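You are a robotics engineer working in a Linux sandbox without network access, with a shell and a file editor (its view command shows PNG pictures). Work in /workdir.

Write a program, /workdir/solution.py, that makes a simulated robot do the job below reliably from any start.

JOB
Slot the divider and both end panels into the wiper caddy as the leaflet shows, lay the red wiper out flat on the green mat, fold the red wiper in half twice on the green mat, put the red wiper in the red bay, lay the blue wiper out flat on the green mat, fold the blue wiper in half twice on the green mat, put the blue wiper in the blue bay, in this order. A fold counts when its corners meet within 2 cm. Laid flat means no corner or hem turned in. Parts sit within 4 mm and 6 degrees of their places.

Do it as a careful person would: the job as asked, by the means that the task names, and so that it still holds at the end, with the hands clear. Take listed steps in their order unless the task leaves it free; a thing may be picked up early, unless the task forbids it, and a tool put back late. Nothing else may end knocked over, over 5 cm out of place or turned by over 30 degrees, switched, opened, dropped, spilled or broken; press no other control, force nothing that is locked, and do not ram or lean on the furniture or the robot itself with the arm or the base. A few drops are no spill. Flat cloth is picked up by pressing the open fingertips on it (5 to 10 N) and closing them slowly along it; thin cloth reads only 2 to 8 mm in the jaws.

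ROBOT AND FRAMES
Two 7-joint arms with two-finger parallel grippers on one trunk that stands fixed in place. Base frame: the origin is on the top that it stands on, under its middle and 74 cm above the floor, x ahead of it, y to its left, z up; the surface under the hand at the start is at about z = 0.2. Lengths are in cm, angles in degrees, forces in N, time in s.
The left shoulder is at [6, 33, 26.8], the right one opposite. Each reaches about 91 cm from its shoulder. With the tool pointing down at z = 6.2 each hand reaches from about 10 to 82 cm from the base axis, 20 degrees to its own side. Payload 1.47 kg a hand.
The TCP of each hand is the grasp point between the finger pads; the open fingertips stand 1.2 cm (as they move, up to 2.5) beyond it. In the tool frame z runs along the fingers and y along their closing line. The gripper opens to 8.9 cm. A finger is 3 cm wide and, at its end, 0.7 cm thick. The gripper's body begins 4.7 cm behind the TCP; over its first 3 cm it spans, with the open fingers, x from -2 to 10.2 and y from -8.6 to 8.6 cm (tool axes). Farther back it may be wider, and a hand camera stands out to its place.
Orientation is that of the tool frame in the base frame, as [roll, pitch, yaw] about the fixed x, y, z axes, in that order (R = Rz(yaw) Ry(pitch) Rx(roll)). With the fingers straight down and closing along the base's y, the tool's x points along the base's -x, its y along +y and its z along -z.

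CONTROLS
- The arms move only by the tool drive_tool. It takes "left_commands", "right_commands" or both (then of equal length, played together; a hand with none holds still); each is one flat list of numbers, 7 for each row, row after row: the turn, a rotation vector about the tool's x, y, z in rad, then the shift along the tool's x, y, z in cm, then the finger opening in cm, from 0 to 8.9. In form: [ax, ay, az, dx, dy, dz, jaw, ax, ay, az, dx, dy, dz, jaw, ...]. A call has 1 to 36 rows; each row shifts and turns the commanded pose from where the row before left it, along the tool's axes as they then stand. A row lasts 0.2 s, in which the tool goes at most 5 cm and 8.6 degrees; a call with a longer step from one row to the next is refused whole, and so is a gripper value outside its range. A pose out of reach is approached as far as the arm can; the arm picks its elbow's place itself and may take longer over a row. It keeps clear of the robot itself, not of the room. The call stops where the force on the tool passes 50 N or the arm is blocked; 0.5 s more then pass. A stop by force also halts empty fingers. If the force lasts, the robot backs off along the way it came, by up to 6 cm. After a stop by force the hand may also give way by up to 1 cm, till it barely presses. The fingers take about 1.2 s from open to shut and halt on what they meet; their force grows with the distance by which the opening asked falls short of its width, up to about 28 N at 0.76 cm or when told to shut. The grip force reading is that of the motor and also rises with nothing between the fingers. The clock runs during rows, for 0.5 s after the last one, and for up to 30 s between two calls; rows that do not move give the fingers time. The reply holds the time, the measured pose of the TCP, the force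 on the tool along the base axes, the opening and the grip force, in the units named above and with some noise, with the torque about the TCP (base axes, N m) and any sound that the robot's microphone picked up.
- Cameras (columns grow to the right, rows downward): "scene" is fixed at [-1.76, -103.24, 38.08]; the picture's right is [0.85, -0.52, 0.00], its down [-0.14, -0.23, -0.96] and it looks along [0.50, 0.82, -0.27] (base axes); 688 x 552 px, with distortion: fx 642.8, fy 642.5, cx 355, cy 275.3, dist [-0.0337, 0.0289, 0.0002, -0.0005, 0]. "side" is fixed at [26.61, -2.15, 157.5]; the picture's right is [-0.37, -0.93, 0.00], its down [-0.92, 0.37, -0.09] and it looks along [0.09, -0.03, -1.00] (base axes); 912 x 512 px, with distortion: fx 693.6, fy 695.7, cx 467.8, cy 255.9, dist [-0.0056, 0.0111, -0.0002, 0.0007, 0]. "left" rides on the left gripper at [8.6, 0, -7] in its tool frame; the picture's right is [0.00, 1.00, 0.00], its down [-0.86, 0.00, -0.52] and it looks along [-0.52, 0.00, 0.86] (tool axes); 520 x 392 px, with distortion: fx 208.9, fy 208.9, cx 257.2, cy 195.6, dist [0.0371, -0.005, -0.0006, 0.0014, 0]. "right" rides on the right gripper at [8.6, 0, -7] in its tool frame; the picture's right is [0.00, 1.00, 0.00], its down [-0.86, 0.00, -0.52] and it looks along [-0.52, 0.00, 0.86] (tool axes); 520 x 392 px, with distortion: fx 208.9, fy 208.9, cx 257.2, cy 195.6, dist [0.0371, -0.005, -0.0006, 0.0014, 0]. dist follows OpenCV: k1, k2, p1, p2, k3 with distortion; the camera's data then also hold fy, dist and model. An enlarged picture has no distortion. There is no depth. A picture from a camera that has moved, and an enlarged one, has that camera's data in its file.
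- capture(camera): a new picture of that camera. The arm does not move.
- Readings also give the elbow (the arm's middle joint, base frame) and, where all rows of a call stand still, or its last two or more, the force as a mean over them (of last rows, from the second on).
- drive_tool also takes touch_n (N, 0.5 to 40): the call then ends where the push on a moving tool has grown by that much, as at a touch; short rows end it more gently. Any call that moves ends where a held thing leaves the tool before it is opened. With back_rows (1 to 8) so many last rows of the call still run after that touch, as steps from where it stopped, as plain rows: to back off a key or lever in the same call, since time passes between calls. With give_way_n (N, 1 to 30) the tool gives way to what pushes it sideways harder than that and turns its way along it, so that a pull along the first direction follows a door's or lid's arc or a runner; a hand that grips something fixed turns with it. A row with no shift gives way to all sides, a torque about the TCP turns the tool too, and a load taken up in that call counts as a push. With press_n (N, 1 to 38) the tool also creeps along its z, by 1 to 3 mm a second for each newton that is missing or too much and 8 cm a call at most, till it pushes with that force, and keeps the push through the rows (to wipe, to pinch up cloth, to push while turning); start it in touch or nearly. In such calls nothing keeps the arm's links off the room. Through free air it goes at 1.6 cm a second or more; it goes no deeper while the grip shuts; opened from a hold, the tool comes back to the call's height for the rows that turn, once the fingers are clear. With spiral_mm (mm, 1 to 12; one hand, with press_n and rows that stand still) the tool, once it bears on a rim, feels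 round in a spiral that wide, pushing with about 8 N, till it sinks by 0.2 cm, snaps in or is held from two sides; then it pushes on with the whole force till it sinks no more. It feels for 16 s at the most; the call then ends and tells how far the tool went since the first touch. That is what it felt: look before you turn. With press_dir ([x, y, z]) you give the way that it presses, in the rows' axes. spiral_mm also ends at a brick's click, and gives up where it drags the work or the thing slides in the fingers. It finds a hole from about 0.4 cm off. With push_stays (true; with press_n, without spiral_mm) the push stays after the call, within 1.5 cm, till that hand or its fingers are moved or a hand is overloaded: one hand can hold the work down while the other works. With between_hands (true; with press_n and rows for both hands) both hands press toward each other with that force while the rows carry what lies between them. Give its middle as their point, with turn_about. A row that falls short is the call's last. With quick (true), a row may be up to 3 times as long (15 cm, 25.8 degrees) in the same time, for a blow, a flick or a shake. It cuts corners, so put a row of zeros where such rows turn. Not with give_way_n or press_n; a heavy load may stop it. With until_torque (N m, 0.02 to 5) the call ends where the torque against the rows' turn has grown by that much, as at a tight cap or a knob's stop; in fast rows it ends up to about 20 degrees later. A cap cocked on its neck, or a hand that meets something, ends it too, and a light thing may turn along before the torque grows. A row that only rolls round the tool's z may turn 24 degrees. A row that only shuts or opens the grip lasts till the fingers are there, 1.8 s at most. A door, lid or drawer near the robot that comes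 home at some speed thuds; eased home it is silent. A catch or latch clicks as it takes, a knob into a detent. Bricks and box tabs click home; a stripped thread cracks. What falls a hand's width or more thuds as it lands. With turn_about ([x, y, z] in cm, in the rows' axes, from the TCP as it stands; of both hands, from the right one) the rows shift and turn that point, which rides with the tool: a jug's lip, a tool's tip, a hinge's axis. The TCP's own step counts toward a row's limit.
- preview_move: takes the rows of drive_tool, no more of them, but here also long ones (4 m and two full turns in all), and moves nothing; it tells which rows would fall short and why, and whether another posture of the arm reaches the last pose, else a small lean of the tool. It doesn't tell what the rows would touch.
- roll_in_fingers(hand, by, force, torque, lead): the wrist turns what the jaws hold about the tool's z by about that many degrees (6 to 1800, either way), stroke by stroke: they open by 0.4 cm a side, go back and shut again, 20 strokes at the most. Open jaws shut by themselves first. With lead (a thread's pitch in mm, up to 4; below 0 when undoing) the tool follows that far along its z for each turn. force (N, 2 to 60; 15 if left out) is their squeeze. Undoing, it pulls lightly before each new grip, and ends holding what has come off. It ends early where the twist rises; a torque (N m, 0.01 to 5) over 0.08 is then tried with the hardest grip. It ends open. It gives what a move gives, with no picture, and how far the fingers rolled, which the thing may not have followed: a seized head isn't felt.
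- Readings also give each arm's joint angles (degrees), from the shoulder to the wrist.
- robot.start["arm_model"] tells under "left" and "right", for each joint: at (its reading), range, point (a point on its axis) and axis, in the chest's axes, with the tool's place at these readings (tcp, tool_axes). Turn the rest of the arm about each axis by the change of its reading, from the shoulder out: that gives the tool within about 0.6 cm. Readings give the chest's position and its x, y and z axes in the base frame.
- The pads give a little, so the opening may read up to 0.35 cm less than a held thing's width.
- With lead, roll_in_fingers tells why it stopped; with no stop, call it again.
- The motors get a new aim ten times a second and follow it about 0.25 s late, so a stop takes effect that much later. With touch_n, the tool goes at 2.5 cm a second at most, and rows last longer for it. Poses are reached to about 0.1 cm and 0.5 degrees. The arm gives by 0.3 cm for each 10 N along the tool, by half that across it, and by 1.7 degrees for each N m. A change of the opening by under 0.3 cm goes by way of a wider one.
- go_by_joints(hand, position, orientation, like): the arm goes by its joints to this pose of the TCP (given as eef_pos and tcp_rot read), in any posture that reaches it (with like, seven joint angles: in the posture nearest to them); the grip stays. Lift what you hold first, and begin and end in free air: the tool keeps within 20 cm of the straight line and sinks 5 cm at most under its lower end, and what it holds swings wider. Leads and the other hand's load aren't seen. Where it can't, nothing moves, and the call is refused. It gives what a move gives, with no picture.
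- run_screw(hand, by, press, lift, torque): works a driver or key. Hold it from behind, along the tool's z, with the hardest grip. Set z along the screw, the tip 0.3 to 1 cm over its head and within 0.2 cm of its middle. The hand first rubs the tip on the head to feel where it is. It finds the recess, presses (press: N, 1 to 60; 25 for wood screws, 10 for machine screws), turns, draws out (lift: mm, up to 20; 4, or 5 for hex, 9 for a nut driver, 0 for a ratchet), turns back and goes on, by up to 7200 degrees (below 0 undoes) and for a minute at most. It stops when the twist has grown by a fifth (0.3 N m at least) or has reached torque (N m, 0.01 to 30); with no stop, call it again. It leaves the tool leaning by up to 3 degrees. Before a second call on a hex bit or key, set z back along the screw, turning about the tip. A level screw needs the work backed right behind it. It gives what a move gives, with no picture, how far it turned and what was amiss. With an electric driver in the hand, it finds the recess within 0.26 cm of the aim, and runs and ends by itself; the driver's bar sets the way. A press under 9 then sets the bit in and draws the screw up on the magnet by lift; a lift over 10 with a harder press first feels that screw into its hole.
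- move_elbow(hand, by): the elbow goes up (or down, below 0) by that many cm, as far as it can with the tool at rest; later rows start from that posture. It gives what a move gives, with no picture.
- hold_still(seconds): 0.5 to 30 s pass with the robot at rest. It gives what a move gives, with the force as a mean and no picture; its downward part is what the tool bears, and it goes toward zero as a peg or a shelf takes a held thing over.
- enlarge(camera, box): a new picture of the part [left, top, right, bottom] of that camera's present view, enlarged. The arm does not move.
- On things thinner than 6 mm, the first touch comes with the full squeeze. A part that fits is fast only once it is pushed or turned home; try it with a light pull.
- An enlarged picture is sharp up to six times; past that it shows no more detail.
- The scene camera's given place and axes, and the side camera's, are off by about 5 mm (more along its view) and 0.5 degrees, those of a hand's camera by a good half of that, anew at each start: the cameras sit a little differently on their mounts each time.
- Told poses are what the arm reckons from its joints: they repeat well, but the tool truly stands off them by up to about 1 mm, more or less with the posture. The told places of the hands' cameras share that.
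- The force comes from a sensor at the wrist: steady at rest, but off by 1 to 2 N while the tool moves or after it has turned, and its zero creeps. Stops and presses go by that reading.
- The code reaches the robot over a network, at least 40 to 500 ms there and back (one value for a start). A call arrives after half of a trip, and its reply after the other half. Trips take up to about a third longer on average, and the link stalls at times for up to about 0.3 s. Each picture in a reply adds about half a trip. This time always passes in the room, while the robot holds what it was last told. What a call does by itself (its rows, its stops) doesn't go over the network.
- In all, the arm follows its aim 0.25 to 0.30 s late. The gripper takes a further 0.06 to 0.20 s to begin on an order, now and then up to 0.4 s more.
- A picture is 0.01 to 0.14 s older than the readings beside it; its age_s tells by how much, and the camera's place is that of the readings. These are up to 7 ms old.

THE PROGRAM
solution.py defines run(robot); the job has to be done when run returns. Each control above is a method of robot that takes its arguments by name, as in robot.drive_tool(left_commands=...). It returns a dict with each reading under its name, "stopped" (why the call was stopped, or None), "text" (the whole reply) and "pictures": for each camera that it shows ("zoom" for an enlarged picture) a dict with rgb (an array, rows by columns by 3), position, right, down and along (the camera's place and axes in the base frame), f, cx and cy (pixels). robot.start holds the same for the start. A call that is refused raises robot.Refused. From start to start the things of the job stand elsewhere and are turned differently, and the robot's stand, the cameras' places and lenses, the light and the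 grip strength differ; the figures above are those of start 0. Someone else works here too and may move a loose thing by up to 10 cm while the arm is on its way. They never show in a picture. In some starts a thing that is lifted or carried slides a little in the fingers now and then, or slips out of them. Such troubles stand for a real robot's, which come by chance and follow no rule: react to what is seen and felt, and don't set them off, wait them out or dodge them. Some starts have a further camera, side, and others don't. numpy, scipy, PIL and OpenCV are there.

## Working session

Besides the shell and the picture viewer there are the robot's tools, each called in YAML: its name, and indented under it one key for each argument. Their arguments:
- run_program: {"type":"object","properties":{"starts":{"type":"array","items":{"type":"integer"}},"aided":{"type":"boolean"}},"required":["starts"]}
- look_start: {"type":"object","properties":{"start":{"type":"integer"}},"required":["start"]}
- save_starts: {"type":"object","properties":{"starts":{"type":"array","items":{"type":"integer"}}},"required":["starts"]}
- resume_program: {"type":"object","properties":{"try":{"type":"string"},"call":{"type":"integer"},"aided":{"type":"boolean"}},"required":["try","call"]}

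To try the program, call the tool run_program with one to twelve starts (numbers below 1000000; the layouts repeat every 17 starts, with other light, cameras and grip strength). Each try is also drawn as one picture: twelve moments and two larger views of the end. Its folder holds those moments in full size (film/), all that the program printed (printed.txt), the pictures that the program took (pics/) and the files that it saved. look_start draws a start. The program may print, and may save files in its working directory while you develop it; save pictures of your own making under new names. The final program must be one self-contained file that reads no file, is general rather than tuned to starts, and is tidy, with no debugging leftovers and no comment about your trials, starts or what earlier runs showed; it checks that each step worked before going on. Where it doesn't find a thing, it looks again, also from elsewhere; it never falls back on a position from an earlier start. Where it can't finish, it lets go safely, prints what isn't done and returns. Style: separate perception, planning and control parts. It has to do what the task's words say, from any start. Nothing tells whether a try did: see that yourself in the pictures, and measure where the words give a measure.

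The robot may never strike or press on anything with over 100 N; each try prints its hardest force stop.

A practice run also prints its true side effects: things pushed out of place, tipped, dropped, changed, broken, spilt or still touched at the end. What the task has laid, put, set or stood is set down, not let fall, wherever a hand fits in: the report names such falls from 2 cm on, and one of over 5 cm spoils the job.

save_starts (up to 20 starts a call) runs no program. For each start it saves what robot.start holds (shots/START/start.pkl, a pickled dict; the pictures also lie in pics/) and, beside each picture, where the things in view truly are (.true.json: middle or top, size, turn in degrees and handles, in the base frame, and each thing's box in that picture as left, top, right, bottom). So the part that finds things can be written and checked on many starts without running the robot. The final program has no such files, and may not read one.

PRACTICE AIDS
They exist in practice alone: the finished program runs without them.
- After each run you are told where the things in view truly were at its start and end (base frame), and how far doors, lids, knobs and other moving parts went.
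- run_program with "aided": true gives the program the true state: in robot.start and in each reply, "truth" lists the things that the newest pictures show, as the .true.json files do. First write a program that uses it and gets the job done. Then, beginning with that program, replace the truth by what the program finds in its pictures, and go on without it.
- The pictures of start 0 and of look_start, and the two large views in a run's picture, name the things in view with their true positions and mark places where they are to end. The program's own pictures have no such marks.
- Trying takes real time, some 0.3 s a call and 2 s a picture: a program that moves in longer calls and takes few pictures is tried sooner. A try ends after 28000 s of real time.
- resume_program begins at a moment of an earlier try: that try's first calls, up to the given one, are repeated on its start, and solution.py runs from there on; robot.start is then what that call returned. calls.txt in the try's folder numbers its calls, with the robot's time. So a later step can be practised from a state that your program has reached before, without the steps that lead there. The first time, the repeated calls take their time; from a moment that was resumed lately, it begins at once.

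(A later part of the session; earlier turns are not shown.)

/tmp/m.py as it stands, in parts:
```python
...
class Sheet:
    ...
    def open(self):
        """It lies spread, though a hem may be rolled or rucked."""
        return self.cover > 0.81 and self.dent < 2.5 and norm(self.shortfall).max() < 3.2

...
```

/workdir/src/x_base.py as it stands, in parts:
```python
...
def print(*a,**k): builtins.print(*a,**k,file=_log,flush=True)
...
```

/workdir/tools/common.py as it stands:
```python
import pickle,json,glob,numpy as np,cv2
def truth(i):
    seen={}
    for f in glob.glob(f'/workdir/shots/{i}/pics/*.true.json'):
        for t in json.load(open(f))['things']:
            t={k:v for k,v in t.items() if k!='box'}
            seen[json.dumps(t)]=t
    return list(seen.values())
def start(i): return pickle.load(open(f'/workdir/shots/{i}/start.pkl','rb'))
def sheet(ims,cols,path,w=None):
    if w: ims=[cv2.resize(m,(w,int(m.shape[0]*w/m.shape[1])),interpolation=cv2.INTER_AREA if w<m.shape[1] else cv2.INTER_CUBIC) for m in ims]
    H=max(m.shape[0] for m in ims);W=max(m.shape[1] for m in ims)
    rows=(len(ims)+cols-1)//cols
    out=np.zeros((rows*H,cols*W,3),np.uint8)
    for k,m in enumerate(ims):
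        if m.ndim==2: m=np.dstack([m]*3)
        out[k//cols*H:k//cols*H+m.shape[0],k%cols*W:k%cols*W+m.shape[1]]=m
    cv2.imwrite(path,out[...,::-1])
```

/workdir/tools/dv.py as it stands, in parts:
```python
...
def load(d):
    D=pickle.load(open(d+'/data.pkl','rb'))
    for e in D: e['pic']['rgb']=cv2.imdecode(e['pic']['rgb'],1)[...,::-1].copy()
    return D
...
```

View /workdir/runs/029_start7/film.png

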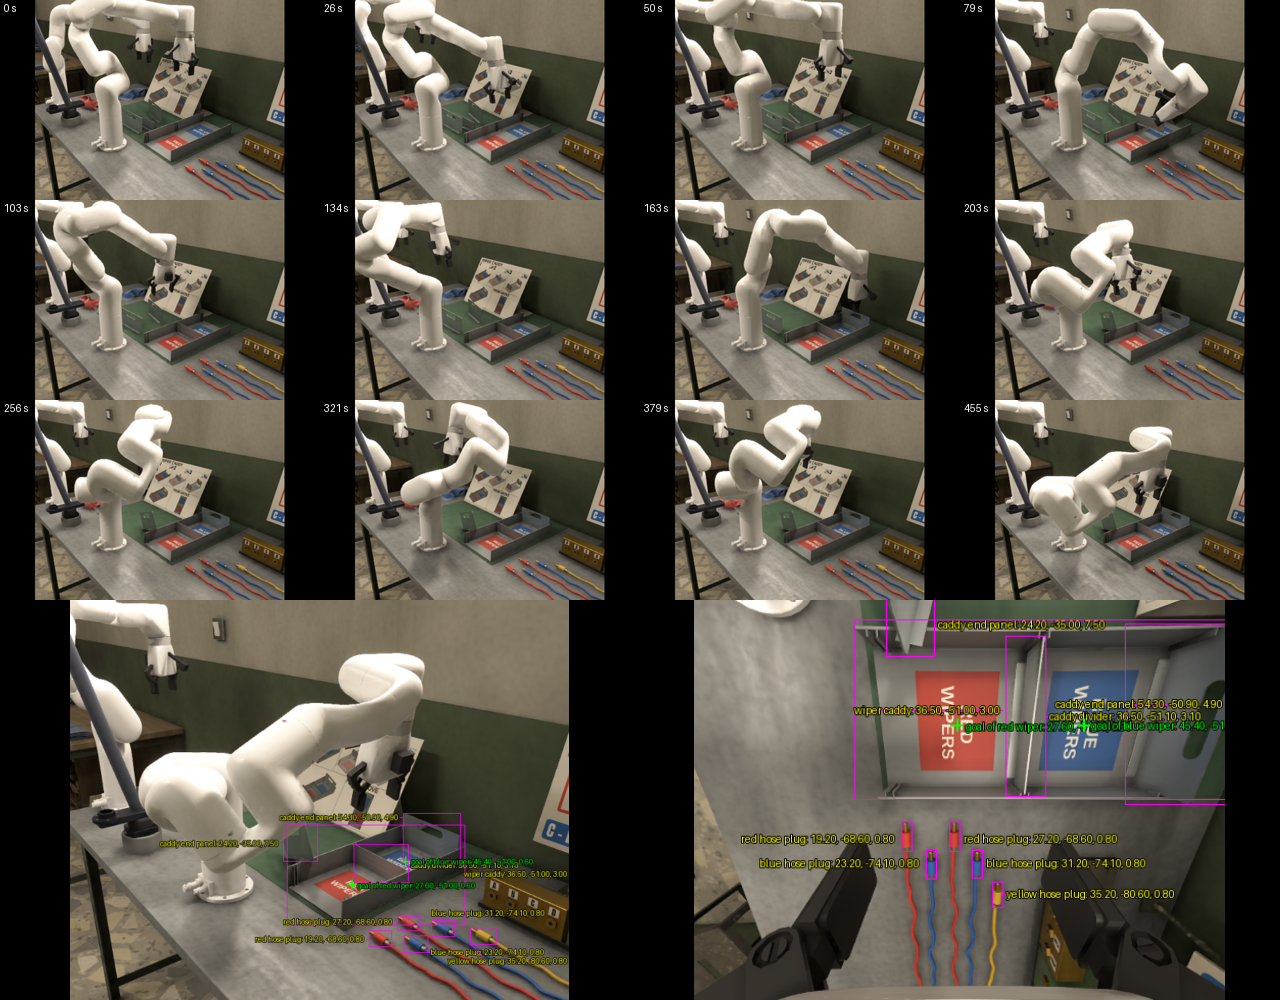

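```bash
cd /workdir; for p in 022 023 024 025 026 027 028 029; do echo -n "$p: runs $(ls -d runs/${p}_* 2>/dev/null | wc -l) slots $(cat runs/${p}_*/log.txt 2>/dev/null | grep -c ' slot_panel ') : "; grep -H "TROUBLE in slot_panel.*left the tool" runs/${p}_*/log.txt 2>/dev/null | sed -E 's/runs\/[0-9]+_start([0-9]+).*row ([0-9]+).*/s\1r\2/' | tr '\n' ' '; echo; done
python - <<'EOF'
import pickle,numpy as np
for s,t0,t1 in ((7,108,120),(7,150,163),(7,186,198),(1,113,122),(3,70,82)):
    C=pickle.load(open(f'/workdir/runs/029_start{s}/calls.pkl','rb')); print(s)
    for tag,o,r in C:
        if t0<r['t']<t1: print('  %.1f'%r['t'],o,np.round(r['right_eef_pos'],1),np.round(r['right_tcp_rot']),r['right_opening'],r['right_grip_force'],r['right_force'],(r['stopped'] or '')[:30])
EOF
```

```text
022: runs 1 slots 0 : 
023: runs 0 slots 0 : 
024: runs 0 slots 0 : 
025: runs 12 slots 0 : 
026: runs 12 slots 0 : 
027: runs 12 slots 76 : s4r8 s4r8 s6r8 s6r7 s7r9 
028: runs 12 slots 36 : 
029: runs 12 slots 42 : s1r8 s14r10 s3r15 s7r8 s7r7 s7r16 
7
  110.3 {} [ 38.  -22.3  13.8] [ 180.    0. -103.] 2.96 0.0 [0.7, -0.2, 0.0] 
  113.9 {'touch_n': 8.0} [ 38.  -22.4   6.7] [ 180.    0. -103.] 2.96 0.0 [-0.4, -0.3, 0.0] 
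  116.2 {} [ 38.1 -22.3   6.8] [ 180.    0. -103.] 0.2 24.5 [-0.3, -0.2, 0.5] 
  117.4 {} [ 38.1 -22.3   6.8] [ 180.    0. -103.] 0.2 24.3 [0.1, 0.0, 0.2] 
  119.4 {} [ 38.8 -23.7  17. ] [-180.   -0. -103.] 0.0 22.7 [-0.7, -1.3, -0.8] stopped in row 8 (right hand):
7
  154.5 {} [ 54.4 -51.2  16.9] [180.   6. -90.] 0.2 24.1 [-0.1, 0.2, -1.9] 
  155.6 {} [ 54.3 -51.2  16.9] [180.   6. -90.] 0.2 24.6 [0.1, -0.2, -2.1] 
  157.5 {'touch_n': 5.0} [ 54.3 -51.2  14.2] [180.   6. -90.] 0.2 24.9 [-0.2, 0.2, -1.7] 
  159.3 {'touch_n': 4.0} [ 54.3 -51.2  12.5] [180.   6. -90.] 0.2 24.6 [0.1, -0.1, -1.5] 
  160.8 {'touch_n': 8.0} [ 54.4 -51.7  12.5] [180.   6. -90.] 0.2 24.4 [0.8, 1.6, -2.0] 
  162.9 {} [ 54.3 -51.   11.6] [180.   0. -90.] 0.0 20.2 [0.5, 0.7, -0.5] stopped in row 7 (right hand):
7
  186.8 {} [ 21.6 -24.7  13.7] [-180.    0.  -88.] 3.0 0.1 [0.5, 0.6, 0.1] 
  191.0 {'touch_n': 8.0} [ 21.6 -24.6   6.7] [-180.    0.  -88.] 3.0 0.1 [0.2, -0.3, -0.3] 
  192.4 {} [ 21.6 -24.7   6.6] [-180.    0.  -88.] 0.2 24.6 [1.0, 0.5, 0.2] 
  193.5 {} [ 21.6 -24.7   6.6] [-180.    0.  -87.] 0.2 24.9 [-0.1, 0.2, 0.3] 
  197.3 {} [ 20.9 -44.5  16.8] [-180.   -4.  -89.] 0.0 22.1 [0.3, -0.1, -0.2] stopped in row 16 (right hand)
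1
  116.3 {'touch_n': 8.0} [33.5 17.6  4.7] [-180.    0.   90.] 3.01 0.0 [-0.1, -0.5, 0.6] 
  118.3 {} [33.5 17.6  4.7] [-180.    0.   90.] 0.19 20.3 [-0.3, -0.2, 0.4] 
  119.5 {} [33.5 17.6  4.7] [-180.    0.   90.] 0.19 20.5 [0.0, -0.1, -0.1] 
  121.8 {} [34.8 14.6 15. ] [180.  -1.  90.] 0.0 19.0 [1.2, -0.1, 0.0] stopped in row 8 (right hand):
3
  72.1 {} [46.2 -8.9 13.7] [-180.    0.  -78.] 3.0 0.1 [-0.2, 0.3, -0.3] 
  75.5 {'touch_n': 8.0} [46.2 -8.9  6.7] [-180.    0.  -78.] 3.0 0.2 [0.3, 0.1, 0.2] 
  77.2 {} [46.2 -8.8  6.7] [-180.    0.  -78.] 0.2 24.7 [0.9, 0.7, 0.2] 
  78.2 {} [46.2 -8.9  6.7] [-180.    0.  -78.] 0.2 24.7 [1.1, 0.7, 0.2] 
  81.7 {} [ 54.7 -26.2  16.8] [180.  -4. -86.] 0.0 22.4 [0.7, -0.3, 0.1] stopped in row 15 (right hand)
```

```bash
cd /workdir; python tools/dv.py 6 300 029_start12:17,19,22,24,27,29,33,35,37,39,41,43 029_start5:18,20,22,24,26,28,30,34,36,38,41,43 029_start4:17,19,21,26,28,30,32,35,38,40,42,44
```

```text
36
```

View /workdir/v/a.png

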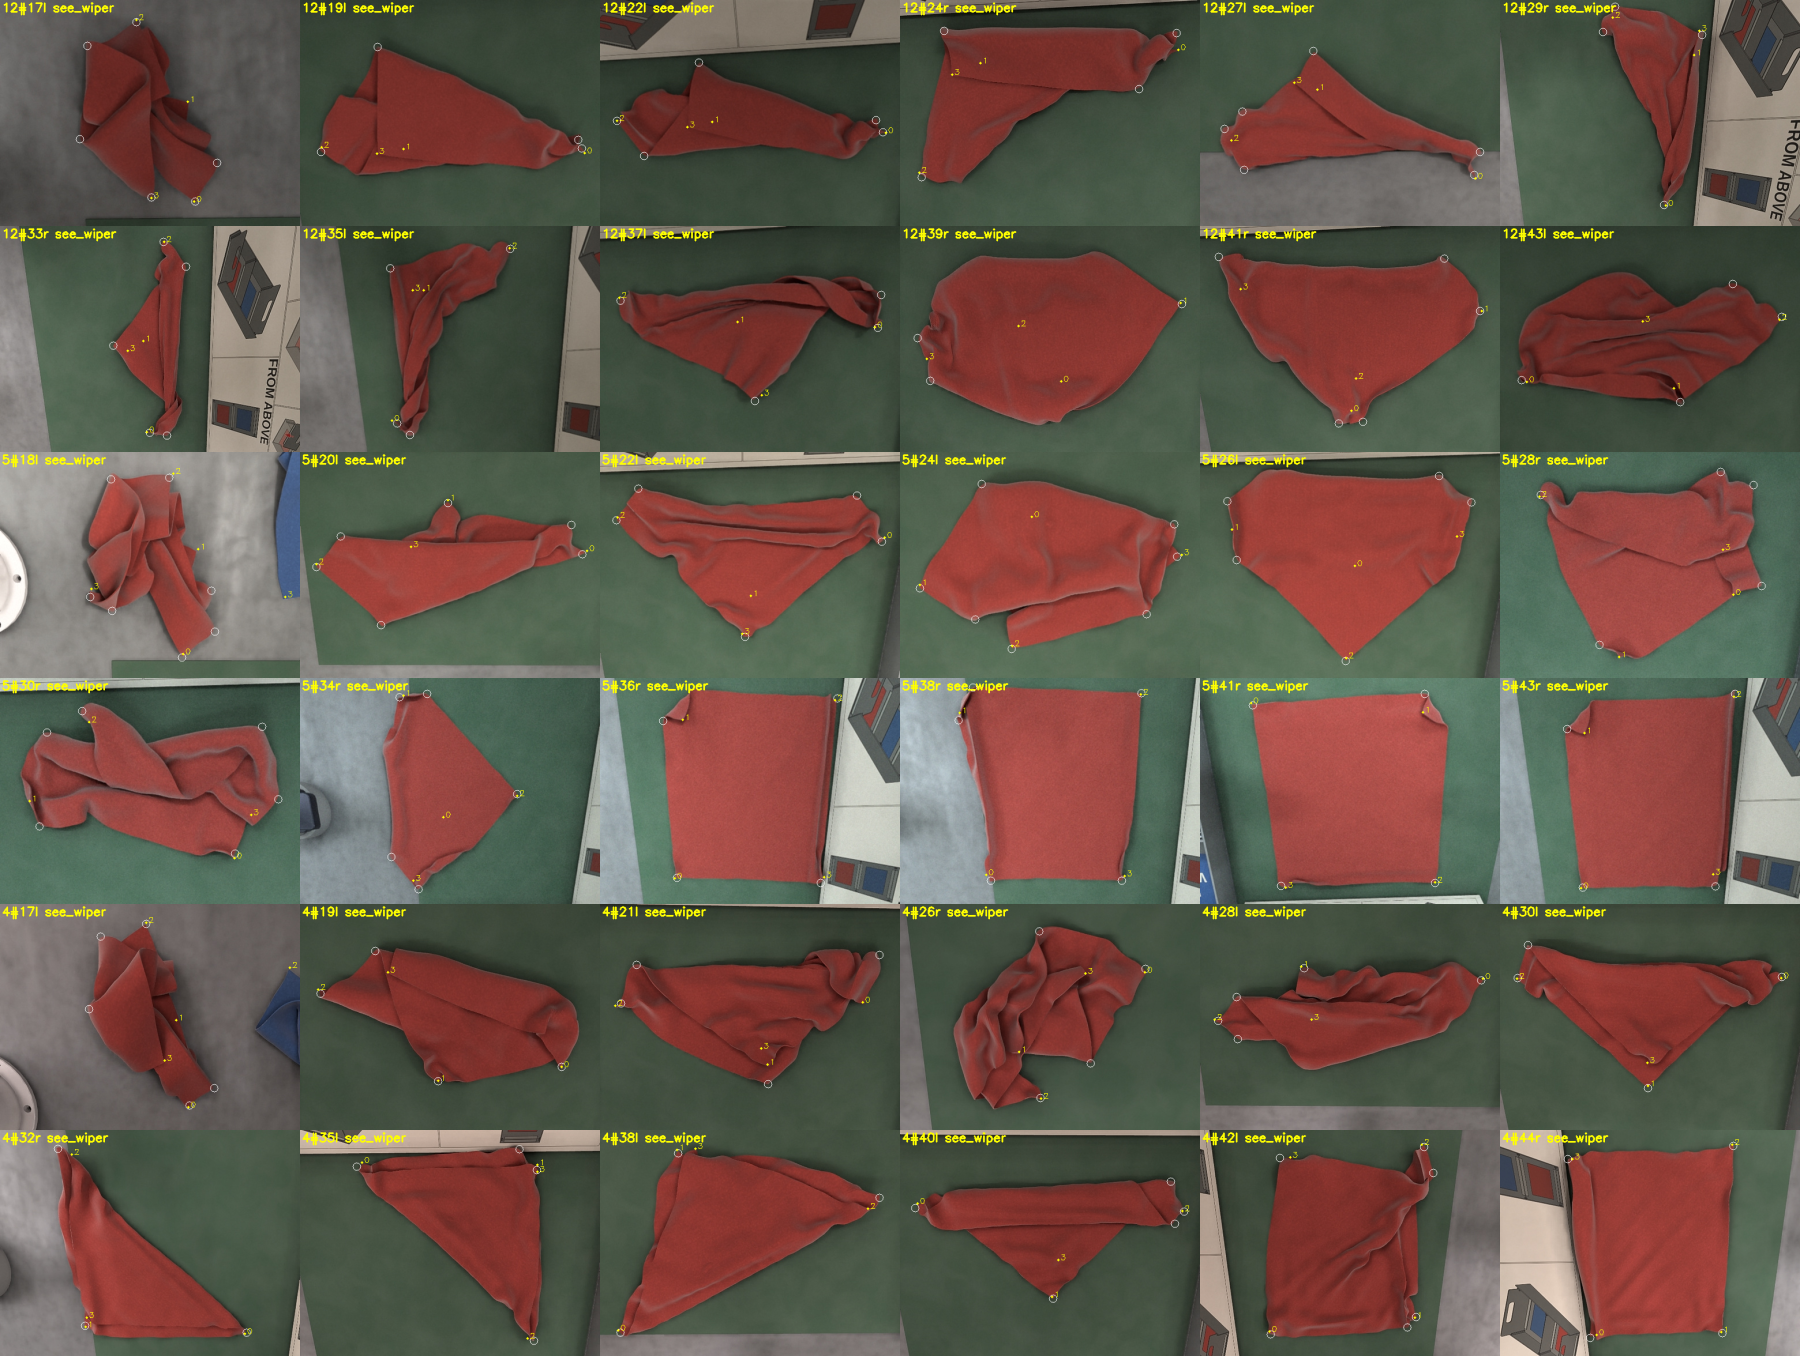

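```bash
cd /workdir && ls && wc -l src/* && cat src/a_head.py
```

```text
exp
old
pics
runs
shots
solution.py
src
start0
tools
v
   136 src/a_head.py
   191 src/b_view.py
   190 src/c_things.py
   172 src/d_cloth.py
   411 src/e_plan.py
   243 src/f_rig.py
   407 src/g_job.py
   164 src/x_base.py
   103 src/z_dev.py
  2017 total
"""Assemble the wiper caddy, then flatten, fold and stow the red and the blue wiper.

Parts: geometry, perception (pictures to places), planning (places to poses),
control (poses to motion) and the job that ties them together. Units: cm, degrees, N.
"""
import contextlib
import itertools
from dataclasses import dataclass, field, replace

import cv2
import numpy as np
from scipy import ndimage, optimize
from scipy.spatial.transform import Rotation

# ---------------------------------------------------------------- robot and work pieces

HANDS = ("left", "right")
OTHER = {"left": "right", "right": "left"}
SIDE = {"left": 1, "right": -1}
SHOULDER = {"left": np.array([6.0, 33.0]), "right": np.array([6.0, -33.0])}
OPEN = 8.9
CAMERA_AT = np.array([8.6, 0.0, -7.0])
CAMERA_SLANT = 31.0

MAT_TOP = 0.2
CADDY_HALF = np.array([19.5, 9.3])
CADDY_FLOOR, CADDY_RIM = 0.6, 5.7
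SLOT_PITCH = 17.8
BAY_AT = {"red": -8.9, "blue": 8.9}
LABEL_HALF = np.array([5.5, 6.5])
PANEL_HALF, FOOT_HALF = 8.9, np.array([7.5, 1.4])
PANEL_HEIGHT = {"divider": 5.0, "end panel": 8.5}
LEAFLET_SLOPE, LEAFLET_TOP, LEAFLET_SPAN = 0.58, 27.5, (-45.0, 2.5)
WIPER = 27.5


class Trouble(Exception):
    """A step did not work out; the caller may look again and retry."""


# ---------------------------------------------------------------- geometry

DOWN = Rotation.from_euler("xyz", [180, 0, 180], degrees=True)


def norm(v):
    return np.linalg.norm(v, axis=-1)


def unit(v):
    return v / np.maximum(norm(v), 1e-9)[..., None]


def across(v):
    """The vector a quarter turn to the left of v."""
    return np.stack([-v[..., 1], v[..., 0]], -1)


def heading(v):
    return np.degrees(np.arctan2(v[..., 1], v[..., 0]))


def along(angle):
    a = np.radians(angle)
    return np.stack([np.cos(a), np.sin(a)], -1)


def wrap(angle, period=360.0):
    return (angle + period / 2) % period - period / 2


def lift(xy, z):
    xy = np.asarray(xy, float)
    return np.concatenate([xy, np.broadcast_to(np.asarray(z, float), xy.shape[:-1])[..., None]], -1)


def fit_line(points):
    """A point on and the direction of the line through the points, outliers set aside."""
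    dx, dy, x, y = cv2.fitLine(np.float32(points), cv2.DIST_HUBER, 0.05, 1e-3, 1e-3).ravel()
    return np.array([x, y], float), np.array([dx, dy], float)


def crossing(a, b):
    (p, d), (q, e) = a, b
    return p + d * ((q - p) @ across(e)) / (d @ across(e))


@dataclass
class Frame:
    """A place and a turn on the table."""
    origin: np.ndarray
    angle: float

    @property
    def axes(self):
        return np.array([along(self.angle), along(self.angle + 90)])

    def out(self, local):
        return self.origin + np.asarray(local, float) @ self.axes

    def into(self, points):
        return (np.asarray(points, float) - self.origin) @ self.axes.T


def pose(xy, z, yaw, jaw, tilt=(0.0, 0.0)):
    """[x, y, z, yaw, tilt x, tilt y, jaw]. At yaw 0 the camera is on the hand's -x side and
    the jaws close along y; yaw is not wrapped, so that it tells how the wrist is wound."""
    return np.array([xy[0], xy[1], z, yaw, tilt[0], tilt[1], jaw], float)


def leaning(direction, angle):
    """The tilt that takes the wrist toward a direction."""
    return across(np.asarray(direction, float)) * angle


def attitude(p):
    return (Rotation.from_rotvec([p[4], p[5], 0], degrees=True)
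            * Rotation.from_euler("z", p[3], degrees=True) * DOWN)


def pose_from(position, rotation, like):
    """The pose of a measured tool, with the winding and the jaw of a known pose."""
    finger = rotation.apply([0, 0, 1.0])
    axis = np.cross([0, 0, -1.0], finger)
    tilt = unit(axis) * np.degrees(np.arctan2(norm(axis), -finger[2]))
    x = (Rotation.from_rotvec(tilt, degrees=True).inv() * rotation * DOWN.inv()).apply([1.0, 0, 0])
    return pose(position, position[2], like[3] + wrap(heading(x) - like[3]), like[6], tilt)


def moved(p, xy=(0.0, 0.0), dz=0.0, z=None, jaw=None):
    q = p.copy()
    q[:2] += xy
    q[2] = q[2] + dz if z is None else z
    if jaw is not None:
        q[6] = jaw
    return q
```

```bash
cd /workdir && cat src/e_plan.py
```

```text
# ---------------------------------------------------------------- planning: reach and room

TRAVEL_HEIGHT = 15.0
TIP_ON_CLOTH = 2.9
LOOK_PITCH = 12.0


def azimuth(hand, xy):
    return float(heading(np.asarray(xy[:2]) - SHOULDER[hand]))


def wound(hand, xy, yaw):
    """The count of a yaw that lies in the middle turn of the wrist at a place."""
    middle = azimuth(hand, xy) + 180 * SIDE[hand]
    return middle + wrap(yaw - middle)


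def twist(hand, p):
    return abs(p[3] - azimuth(hand, p) - 180 * SIDE[hand])


def strain(hand, p):
    """By how much a pose is too far (above 0) or too near (below 0) for the arm."""
    finger = attitude(p).apply([0, 0, 1.0])
    wrist = p[:3] - 26.9 * finger - lift(SHOULDER[hand], 26.8)
    sideways = wrist - (wrist @ finger) * finger
    far = norm(wrist - 7.6 * unit(sideways)) - 62.5
    return max(far, 0.0) + min(norm(wrist[:2]) - 19.0, 0.0)


def eased(hand, p):
    """The pose, leaned toward or away from the shoulder as far as the arm needs."""
    q = p.copy()
    for _ in range(15):
        excess = strain(hand, q)
        if excess == 0:
            break
        q[4:6] += leaning(along(azimuth(hand, p)), -3 * np.sign(excess))
    return q


def hand_points(p):
    """Points on the outside of the hand."""
    tip, body = p[6] / 2 + 0.7, 6.3 + 0.26 * p[6]
    half = [(1.5, tip, 2.4), (-1.5, tip, 2.4), (1.8, tip + 2.6, -1.5), (-1.8, tip + 2.6, -1.5),
            (2, body, -4.7), (-2, body, -4.7), (10.2, 2.5, -4.7), (12, 2.5, -8),
            (4, 6.5, -12), (-4, 6.5, -12), (7, 7, -24), (-7, 7, -24)]
    return p[:3] + attitude(p).apply([(x, y * s, z) for x, y, z in half for s in (-1, 1)])


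def arm_balls(hand, p):
    """Centres and radii of balls that enclose the hand, the wrist and half of the forearm."""
    body, shoulder = 3.0 + 0.26 * p[6], lift(SHOULDER[hand], 26.8)
    balls = np.array([(0, 0, 0, 1.6 + p[6] / 2), (0, body, -6.5, 3.4), (0, -body, -6.5, 3.4), (4.5, 0, -7, 3.2),
                      (9, 0, -7.5, 3.2), (0, 0, -13, 5.2), (0, 0, -19, 5.2), (0, 0, -25, 5.2)])
    centres = p[:3] + attitude(p).apply(balls[:, :3])
    finger, back = unit(p[:3] - centres[-1]), shoulder - centres[-1]
    wrist = centres[-1] + 7.6 * unit(back - (back @ finger) * finger)
    elbow = (wrist + shoulder) / 2 + [0, 0, np.sqrt(max(0.0, 32.5 ** 2 - norm(wrist - shoulder) ** 2 / 4))]
    return np.vstack([centres, wrist + np.outer([0, 0.25, 0.5], elbow - wrist)]), np.append(balls[:, 3], [5.5] * 3)


def clearance(poses):
    """The least distance between the two arms at these poses."""
    (a, ra), (b, rb) = (arm_balls(hand, poses[hand]) for hand in HANDS)
    return (norm(a[:, None] - b) - ra[:, None] - rb).min()


def fouls(p, points, margin=0.4):
    """Whether any of the points lies in the hand."""
    x, y, z = attitude(p).inv().apply(points - p[:3]).T
    tip = p[6] / 2 + 0.7
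    half = np.interp(-z, [-2.5, 1.5, 4.7], [tip, tip + 2.6, 6.3 + 0.26 * p[6]])
    body = (z < 2.5 + margin) & (np.abs(x) < 2 + margin) & (np.abs(y) < half + margin)
    return bool((body | ((z < margin - 4.7) & (x > 0) & (x < 12) & (np.abs(y) < 2.5 + margin))).any())


@dataclass
class Table:
    """What is known of the work place."""
    caddy: Frame = None
    mat: Mat = None
    sighted: dict = field(default_factory=dict)
    trail: np.ndarray = None
    furled: bool = False

    def in_leaflet(self, points, margin=0.6):
        local = self.mat.frame.into(points[..., :2])
        behind = local[..., 0] - self.mat.depth(local[..., 1]) - LEAFLET_SLOPE * points[..., 2]
        return ((behind > -margin) & (points[..., 2] < LEAFLET_TOP + margin)
                & (local[..., 1] > LEAFLET_SPAN[0]) & (local[..., 1] < LEAFLET_SPAN[1]))

    def in_caddy(self, points, margin=0.6):
        local = np.abs(self.caddy.into(points[..., :2]))
        height = np.where(local[..., 0] > SLOT_PITCH - 2, CADDY_FLOOR + PANEL_HEIGHT["end panel"], CADDY_RIM)
        return (local < CADDY_HALF + margin).all(-1) & (points[..., 2] < height + margin)

    def roomy(self, p, caddy=True):
        """Whether the hand at this pose is clear of the leaflet and the caddy."""
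        points = hand_points(p)
        return not ((self.mat and self.in_leaflet(points).any())
                    or (caddy and self.caddy and self.in_caddy(points).any()))

    def beside_caddy(self, xy):
        """Whether loose things of the job may lie at a place."""
        local = self.caddy.into(xy)
        return ((local[..., 1] > CADDY_HALF[1] + 1) & (local[..., 0] > -42) & (local[..., 0] < 32)
                & ~self.in_leaflet(lift(xy, 0.0), margin=0.0))

    def free_span(self):
        """The free stretch of the mat along its y."""
        wall = self.mat.frame.into(self.caddy.out([[-CADDY_HALF[0], CADDY_HALF[1]], CADDY_HALF]))
        return wall[:, 1].max(), 0.0

    def spot(self, width=WIPER):
        """Where a wiper is to lie open, as nearly between the arms as can be, and half the mat's depth there."""
        low, high = self.free_span()
        y = max(min(self.mat.frame.into([30.0, 0.0])[1], high - width / 2 - 1.5), low + 22.5)
        depth = min(self.mat.depth(y - WIPER / 2), self.mat.depth(y + WIPER / 2))
        return Frame(self.mat.frame.out([depth / 2, y]), self.mat.frame.angle), depth / 2

    def on_mat(self, outline, slack=0.6):
        local = self.mat.frame.into(outline.points)
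        return local[:, 0].min() > -slack and local[:, 1].max() < slack


def viewpoint(hand, target, height, yaw):
    """A pose from which the hand's camera looks down on a place, from aside if the arm needs that."""
    back = -along(azimuth(hand, target))
    upright = attitude(pose(target, 0, yaw, OPEN, leaning(along(yaw), LOOK_PITCH)))
    for aside in (0, 4, -4, 8, -8, 12, -12, 16, 20, 25, 30, 35):
        rotation = Rotation.from_rotvec(lift(leaning(back, np.degrees(np.arctan2(aside, height))), 0), degrees=True) * upright
        position = lift(target + aside * back, height) - rotation.apply(CAMERA_AT)
        p = pose_from(position, rotation, pose(target, 0, wound(hand, position, yaw), OPEN))
        if strain(hand, p) == 0:
            break
    return p


def resting(hand):
    xy = SHOULDER[hand] + [26.0, 21.0 * SIDE[hand]]
    return pose(xy, 32.0, azimuth(hand, xy) + 170 * SIDE[hand], OPEN)


def outside(hand, p, radius):
    """The pose, moved away from the arm's base till it is at least so far from it."""
    offset = p[:2] - SHOULDER[hand]
    return moved(p, max(0.0, radius - norm(offset)) * unit(offset))


def route(hand, start, goal, height=TRAVEL_HEIGHT, aside=0.0):
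    """Up, out to the arm's own side if asked, round its base and down: always six poses."""
    up, over = moved(start, z=max(start[2], height)), moved(goal, z=max(goal[2], height))
    radius = min(norm(up[:2] - SHOULDER[hand]), norm(over[:2] - SHOULDER[hand]), 30.0)
    away, beside = (outside(hand, moved(p, (0.0, SIDE[hand] * aside)), radius) for p in (up, over))
    for p, near in ((away, up), (beside, over)):
        p[3] += azimuth(hand, p) - azimuth(hand, near) if twist(hand, p) > max(160, twist(hand, near)) else 0.0
    return [up, away, outside(hand, (away + beside) / 2, radius), beside, over, goal]


# ---------------------------------------------------------------- planning: panels

SLOTS = (("divider", 0.0), ("end panel", SLOT_PITCH), ("end panel", -SLOT_PITCH))
GRIP_DEPTH = {"divider": 0.5, "end panel": 2.0}
PANEL_JAW, CARRY_OVER = 3.0, 9.8
PANEL_HOLDS = ((0, 0.0), (12, 0.0), (-12, 0.0), (24, 1.2), (-20, -0.8), (34, 2.2), (12, 4.5), (24, 5.0), (36, 5.5),
               (-12, -4.5), (48, 6.5))


def panel_grip(hand, panel, flip, pitch, offset):
    yaw = wound(hand, panel.frame.origin, panel.frame.angle + flip)
    depth = GRIP_DEPTH[panel.kind] * (1.0 if pitch < 30 else 0.6)
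    return pose(panel.frame.origin + offset * along(yaw), panel.top - depth, yaw, PANEL_JAW, leaning(along(yaw), pitch))


def seated(table, kind, slot):
    return Panel(kind, Frame(table.caddy.out([slot, 0.0]), table.caddy.angle + 90), CADDY_FLOOR)


def way_into_slot(place, goal, end):
    """Dip one lower corner of the panel into the slot, draw it up to the wall, level the panel and lower it."""
    u = end * along(goal.frame.angle)
    corner, rim, way = lift(goal.frame.origin + PANEL_HALF * u, goal.floor), CADDY_RIM - CADDY_FLOOR, []
    for angle, slide, height in ((6, -0.35, rim + 1.0), (6, -0.35, rim - 0.6), (6, 0.18, rim - 0.6),
                                 (0, 0.2, rim - 0.6), (0, 0.0, rim - 0.9), (0, 0.0, -1.0)):
        turn = Rotation.from_rotvec(lift(leaning(u, angle), 0), degrees=True)
        position = corner + turn.apply(place[:3] - corner) + lift(slide * u, height)
        way.append(pose_from(position, turn * attitude(place), moved(place, jaw=0.0)))
    return way


def set_aside(table, panel, others):
    """The panel as it would stand at the freest place of the mat."""
    mat, (low, high) = table.mat.frame, table.free_span()
    places = [Panel(panel.kind, Frame(mat.out([x, y]), mat.angle + turn))
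              for x in (11.0, 17.0) for y in np.arange(low + 12, high - 8, 4.0) for turn in (0, 90)]
    return max(places, key=lambda place: min(15.0, *map(place.distance, others)) - norm(place.frame.origin - panel.frame.origin) / 20)


def transfers(table, panel, goal, others):
    """Ways to take a panel to a goal, as (hand, flip at the pick, flip at the goal, pitch, offset), easiest first."""
    ways = []
    for hand, take, put, (pitch, offset) in itertools.product(HANDS, (0, 180), (0, 180), PANEL_HOLDS):
        ends = panel_grip(hand, panel, take, pitch, offset), panel_grip(hand, goal, put, pitch, offset)
        if (all(table.roomy(p, caddy=False) and twist(hand, p) < 160 and abs(strain(hand, p)) < 4 for p in ends)
                and not any(fouls(ends[0], other.ridge()) for other in others)):
            cost = (abs(pitch) / 6 + abs(offset) / 2 + abs(ends[0][3] - ends[1][3]) / 90 + 3 * (hand == "left")
                    + sum(abs(strain(hand, p)) + max(0, twist(hand, p) - 110) / 15 for p in ends))
            ways.append((cost, (hand, take, put, pitch, offset)))
    return [way for _, way in sorted(ways, key=lambda way: way[0])]


# ---------------------------------------------------------------- planning: wipers

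TIP = 2.5
PINCH_INSET = 1.8
HEM_PINCH, TIP_PINCH, END_PINCH = (4.2, 3.0), (4.4, 3.3), (4.0, 2.8)
STRIP, STRIP_LEAN, STRIP_INSET = 1.2, 18.0, 1.7
DIVERGE = 0.12
SPINE_PINCH = (5.2, 4.0)
BAY_WAY = ((-13.0, 23.0), (-12.0, 16.0), (-4.0, 12.0), (2.0, 9.0), (4.6, 6.5), (4.0, 4.9))


def fingertips_at(hand, xy, z, yaw, jaw, tilt=(0.0, 0.0)):
    """A pose, leaned as far as the arm needs, with the fingertips where an upright hand would have them."""
    p = eased(hand, pose(xy, z, yaw, jaw, tilt))
    p[:3] -= TIP * (attitude(p).apply([0, 0, 1.0]) + [0, 0, 1])
    p[2] += np.sin(np.radians(norm(p[4:6])))
    return p


def rolled(p, tilt):
    """The pose, tilted about its fingertips."""
    q = p.copy()
    q[4:6] += tilt
    q[:3] += TIP * (attitude(p).apply([0, 0, 1.0]) - attitude(q).apply([0, 0, 1.0]))
    return q


@dataclass
class Pinch:
    """Where the jaws shut on a wiper, which way its edge lies from there, and how far off that is."""
    place: np.ndarray
    outward: np.ndarray
    width: float
    depth: float
    splay: float = 0.0
    layered: bool = False

    @property
    def held(self):
        """How much cloth lies between the inner finger and the edge."""
        return self.depth + self.width / 2


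def hem_pinch(point, u, inward, size, inset=PINCH_INSET, splay=0.0):
    return Pinch(point + inset * u + size[1] * inward, -inward, *size, splay)


def tip_pinch(tip):
    return Pinch(tip.point + TIP_PINCH[1] * tip.inward, -tip.inward, *TIP_PINCH)


def pair_pinches(first, second, is_hem):
    """Pinches at two tips: across the hem between them at a square corner, else across the tip."""
    u = unit(second.point - first.point)
    return [hem_pinch(tip.point, arm, side * across(arm), HEM_PINCH) if is_hem and tip.angle > 68 and arm @ u * side > 0.87
            else tip_pinch(tip) for tip, arm, side in ((first, first.forward, 1), (second, second.backward, -1))]


@dataclass
class Hold:
    """Both hands on one edge of a wiper. Its frame has y along that edge."""
    frame: Frame
    pinches: dict
    yaws: dict
    spread: float = 0.0

    def offset(self, hand):
        y = self.frame.into(self.pinches[hand].place)[1]
        return y + np.sign(y) * self.spread

    def turn(self, frame):
        return wrap(frame.angle - self.frame.angle)

    def pose(self, hand, frame, x, z, lean=0.0, jaw=0.0):
        y = self.offset(hand)
        tilt = leaning(along(frame.angle + 90), np.sign(y) * self.pinches[hand].splay) + leaning(along(frame.angle), lean)
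        return fingertips_at(hand, frame.out([x, y]), z, self.yaws[hand] + self.turn(frame), jaw, tilt)

    def paths(self, frame, way):
        """The hands' paths that take the held edge through (x, z) or (x, z, lean) in a frame."""
        return {hand: [self.pose(hand, frame, *stage) for stage in way] for hand in HANDS}

    def grips(self):
        return {hand: self.pose(hand, self.frame, 0.0, TIP_ON_CLOTH, jaw=pinch.width) for hand, pinch in self.pinches.items()}

    def lifting(self, frame, x, lean=0.0):
        """From the pinch to hanging free over a place."""
        between = Frame((self.frame.origin + frame.origin) / 2, self.frame.angle + self.turn(frame) / 2)
        stages = (self.frame, 0.0, 7.0), (between, 0.0, 18.0), (frame, 0.0, 30.0), (frame, x, 30.0, lean)
        return {hand: [self.pose(hand, *stage) for stage in stages] for hand in HANDS}

    def outward(self, frame):
        return {hand: along(heading(pinch.outward) + self.turn(frame)) for hand, pinch in self.pinches.items()}

    def gap(self):
        return abs(self.offset("left") - self.offset("right"))


def holds(frame, pinches):
    """The holds with these pinches, those with the cameras outboard first."""
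    options = []
    for hand, pinch in pinches.items():
        outboard = frame.angle - 90 * np.sign(frame.into(pinch.place)[1])
        yaws = [wound(hand, frame.origin, heading(pinch.outward) + flip) for flip in (90, -90)]
        options.append(sorted(yaws, key=lambda yaw: max(100, abs(wrap(yaw - outboard))) + twist(hand, pose(frame.origin, 0, yaw, 0)) / 9))
    return [Hold(frame, pinches, dict(zip(pinches, yaws))) for yaws in itertools.product(*options)]


def abreast(pinches, angle):
    """The holds that come side by side when turned to an angle, each with the way that their edge then faces."""
    found = []
    for direction, (right, left) in ((1, pinches), (-1, pinches[::-1])):
        turn = float(wrap(heading(left.place - right.place) - 90 - angle))
        if abs(turn) < 105 and norm(left.place - right.place) > 9:
            frame = Frame((left.place + right.place) / 2, angle + turn)
            found += [(hold, direction) for hold in holds(frame, {"left": left, "right": right})]
    return sorted(found, key=lambda option: abs(option[0].frame.angle - angle) - 15 * option[1])


def laying_ways(room, direction, is_hem):
    """Ways (x, z, lean) to lower a hanging wiper and draw it along the mat, longest drag first."""
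    length = WIPER - HEM_PINCH[1]
    if direction > 0:
        end = room - 2.5 if is_hem else 8.0
        styles = [(room - 4 - length - drag, end, lean, -16.0 * is_hem) for drag, lean in ((4, 8), (4, 22), (1, 22), (-2, 30))]
    else:
        land = 1.2 - room
        styles = [(land, land + length + drag, 0.0, 0.0) for drag in (4.5, 2.5, 0.5, -2.5)]
    return [[(direction * x, z, lean) for x, z, lean in
             ((land, 30.0, first), (land, 26.5, first), (land + 4, 24.0, first), (end - 2.5, 9.0, last),
              (end, 6.0, last), (end, 3.4, last))] for land, end, first, last in styles]


def kite_way(table, hand, grip, outward, direction):
    """One hand's path that hangs a wiper from a corner and lays it out along the mat."""
    spot, _ = table.spot()
    low, _ = table.free_span()
    wall = low - table.mat.frame.into(spot.origin)[1]
    tail, head = (wall + 3.0, wall + 39.0) if direction > 0 else (wall + 46.5, wall + 9.5)
    turn = wrap(spot.angle + 90 * direction - heading(outward))
    yaw = wound(hand, spot.origin, grip[3] + turn)
    raised = grip[:2] + [min(0.0, 0.6 * (spot.origin[0] - grip[0])), 0.0]
    way = [(grip[:2], 8.0, grip[3]), (raised, 30.0, grip[3]), ([spot.origin[0], raised[1]], 44.0, (grip[3] + yaw) / 2),
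           (spot.out([0, tail - direction]), 44.0, yaw), (spot.out([0, tail]), 37.0, yaw),
           (spot.out([0, tail + 8 * direction]), 31.0, yaw), (spot.out([0, head - 2 * direction]), 8.0, yaw),
           (spot.out([0, head]), 6.0, yaw), (spot.out([0, head - 2 * direction]), 3.4, yaw)]
    return [eased(hand, pose(xy, z, a, 0.0)) for xy, z, a in way]


FOLD_OUT = ((0.0, 26.5), (4.0, 24.5), (14.5, 21.2), (24.7, 12.3), (16.7, 12.0))
FOLD_BACK = ((5.0, 11.0), (2.0, 8.0), (-0.8, 5.2), (0.0, 3.4))


def edge_frame(first, second):
    """The frame of the edge between two corners that follow each other, with x into the cloth."""
    return Frame((first.point + second.point) / 2, float(heading(second.point - first.point)) + 90)


def hem_holds(first, second):
    """Holds on the hem between two corners that follow each other."""
    edge, u = edge_frame(first, second), unit(second.point - first.point)
    pinches = [hem_pinch(corner.point, way, across(u), HEM_PINCH) for corner, way in ((first, u), (second, -u))]
    pinches.sort(key=lambda pinch: -pinch.place[1])
    return holds(Frame(edge.out([HEM_PINCH[1], 0.0]), edge.angle), dict(zip(HANDS, pinches)))[:3]


def end_holds(first, second, spineward):
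    """Holds on a short end of a wiper folded once. The hands are close, so they lean apart."""
    edge = edge_frame(first, second)
    hems, spine = sorted((first.point, second.point), key=lambda point: point @ spineward)
    u, inward, found = unit(spine - hems), along(edge.angle), []
    for splays, order in itertools.product(END_SPLAYS, (HANDS, HANDS[::-1])):
        pinches = (replace(hem_pinch(hems, u, inward, END_PINCH, STRIP_INSET, splays[0]), layered=True),
                   hem_pinch(spine, -u, inward, END_PINCH, 2.1, splays[1]))
        found += holds(Frame(edge.out([END_PINCH[1], 0.0]), edge.angle), dict(zip(order, pinches)))[:1]
    return found


END_SPLAYS = ((8.0, 8.0), (12.0, 4.0), (4.0, 12.0), (12.0, 12.0))


def stowing_ways(table, colour, spine, outward):
    """One hand's grip on the middle of a folded wiper's spine and its way into the bay, easiest first."""
    width, depth = SPINE_PINCH
    place, options = spine - (depth - width / 2) * outward, []
    for hand, flip, side in itertools.product(HANDS, (90, -90), (90, -90)):
        yaw = wound(hand, place, heading(outward) + flip)
        bay = Frame(table.caddy.out([BAY_AT[colour], 0.0]), table.caddy.angle + side)
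        turned = wound(hand, bay.origin, bay.angle + flip)
        grip = fingertips_at(hand, place, TIP_ON_CLOTH, yaw, width, leaning(outward, 2.5))
        shut = spine - depth * outward
        way = [fingertips_at(hand, shut + s * outward, z, yaw, 0.0) for s, z in ((0.5, 6.0), (1.0, 23.0))]
        way += [fingertips_at(hand, bay.out([s, 0.0]), z, turned, 0.0) for s, z in BAY_WAY]
        if table.roomy(grip) and all(twist(hand, p) < 165 and table.roomy(p, caddy=False) for p in [grip, *way]):
            cost = abs(turned - yaw) + 10 * norm(way[-1][4:6]) + 10 * norm(grip[4:6]) + twist(hand, way[-1]) / 4
            options.append((cost + norm(bay.origin - SHOULDER[hand]), hand, grip, way, along(bay.angle)))
    return [option[1:] for option in sorted(options, key=lambda option: option[0])]
```

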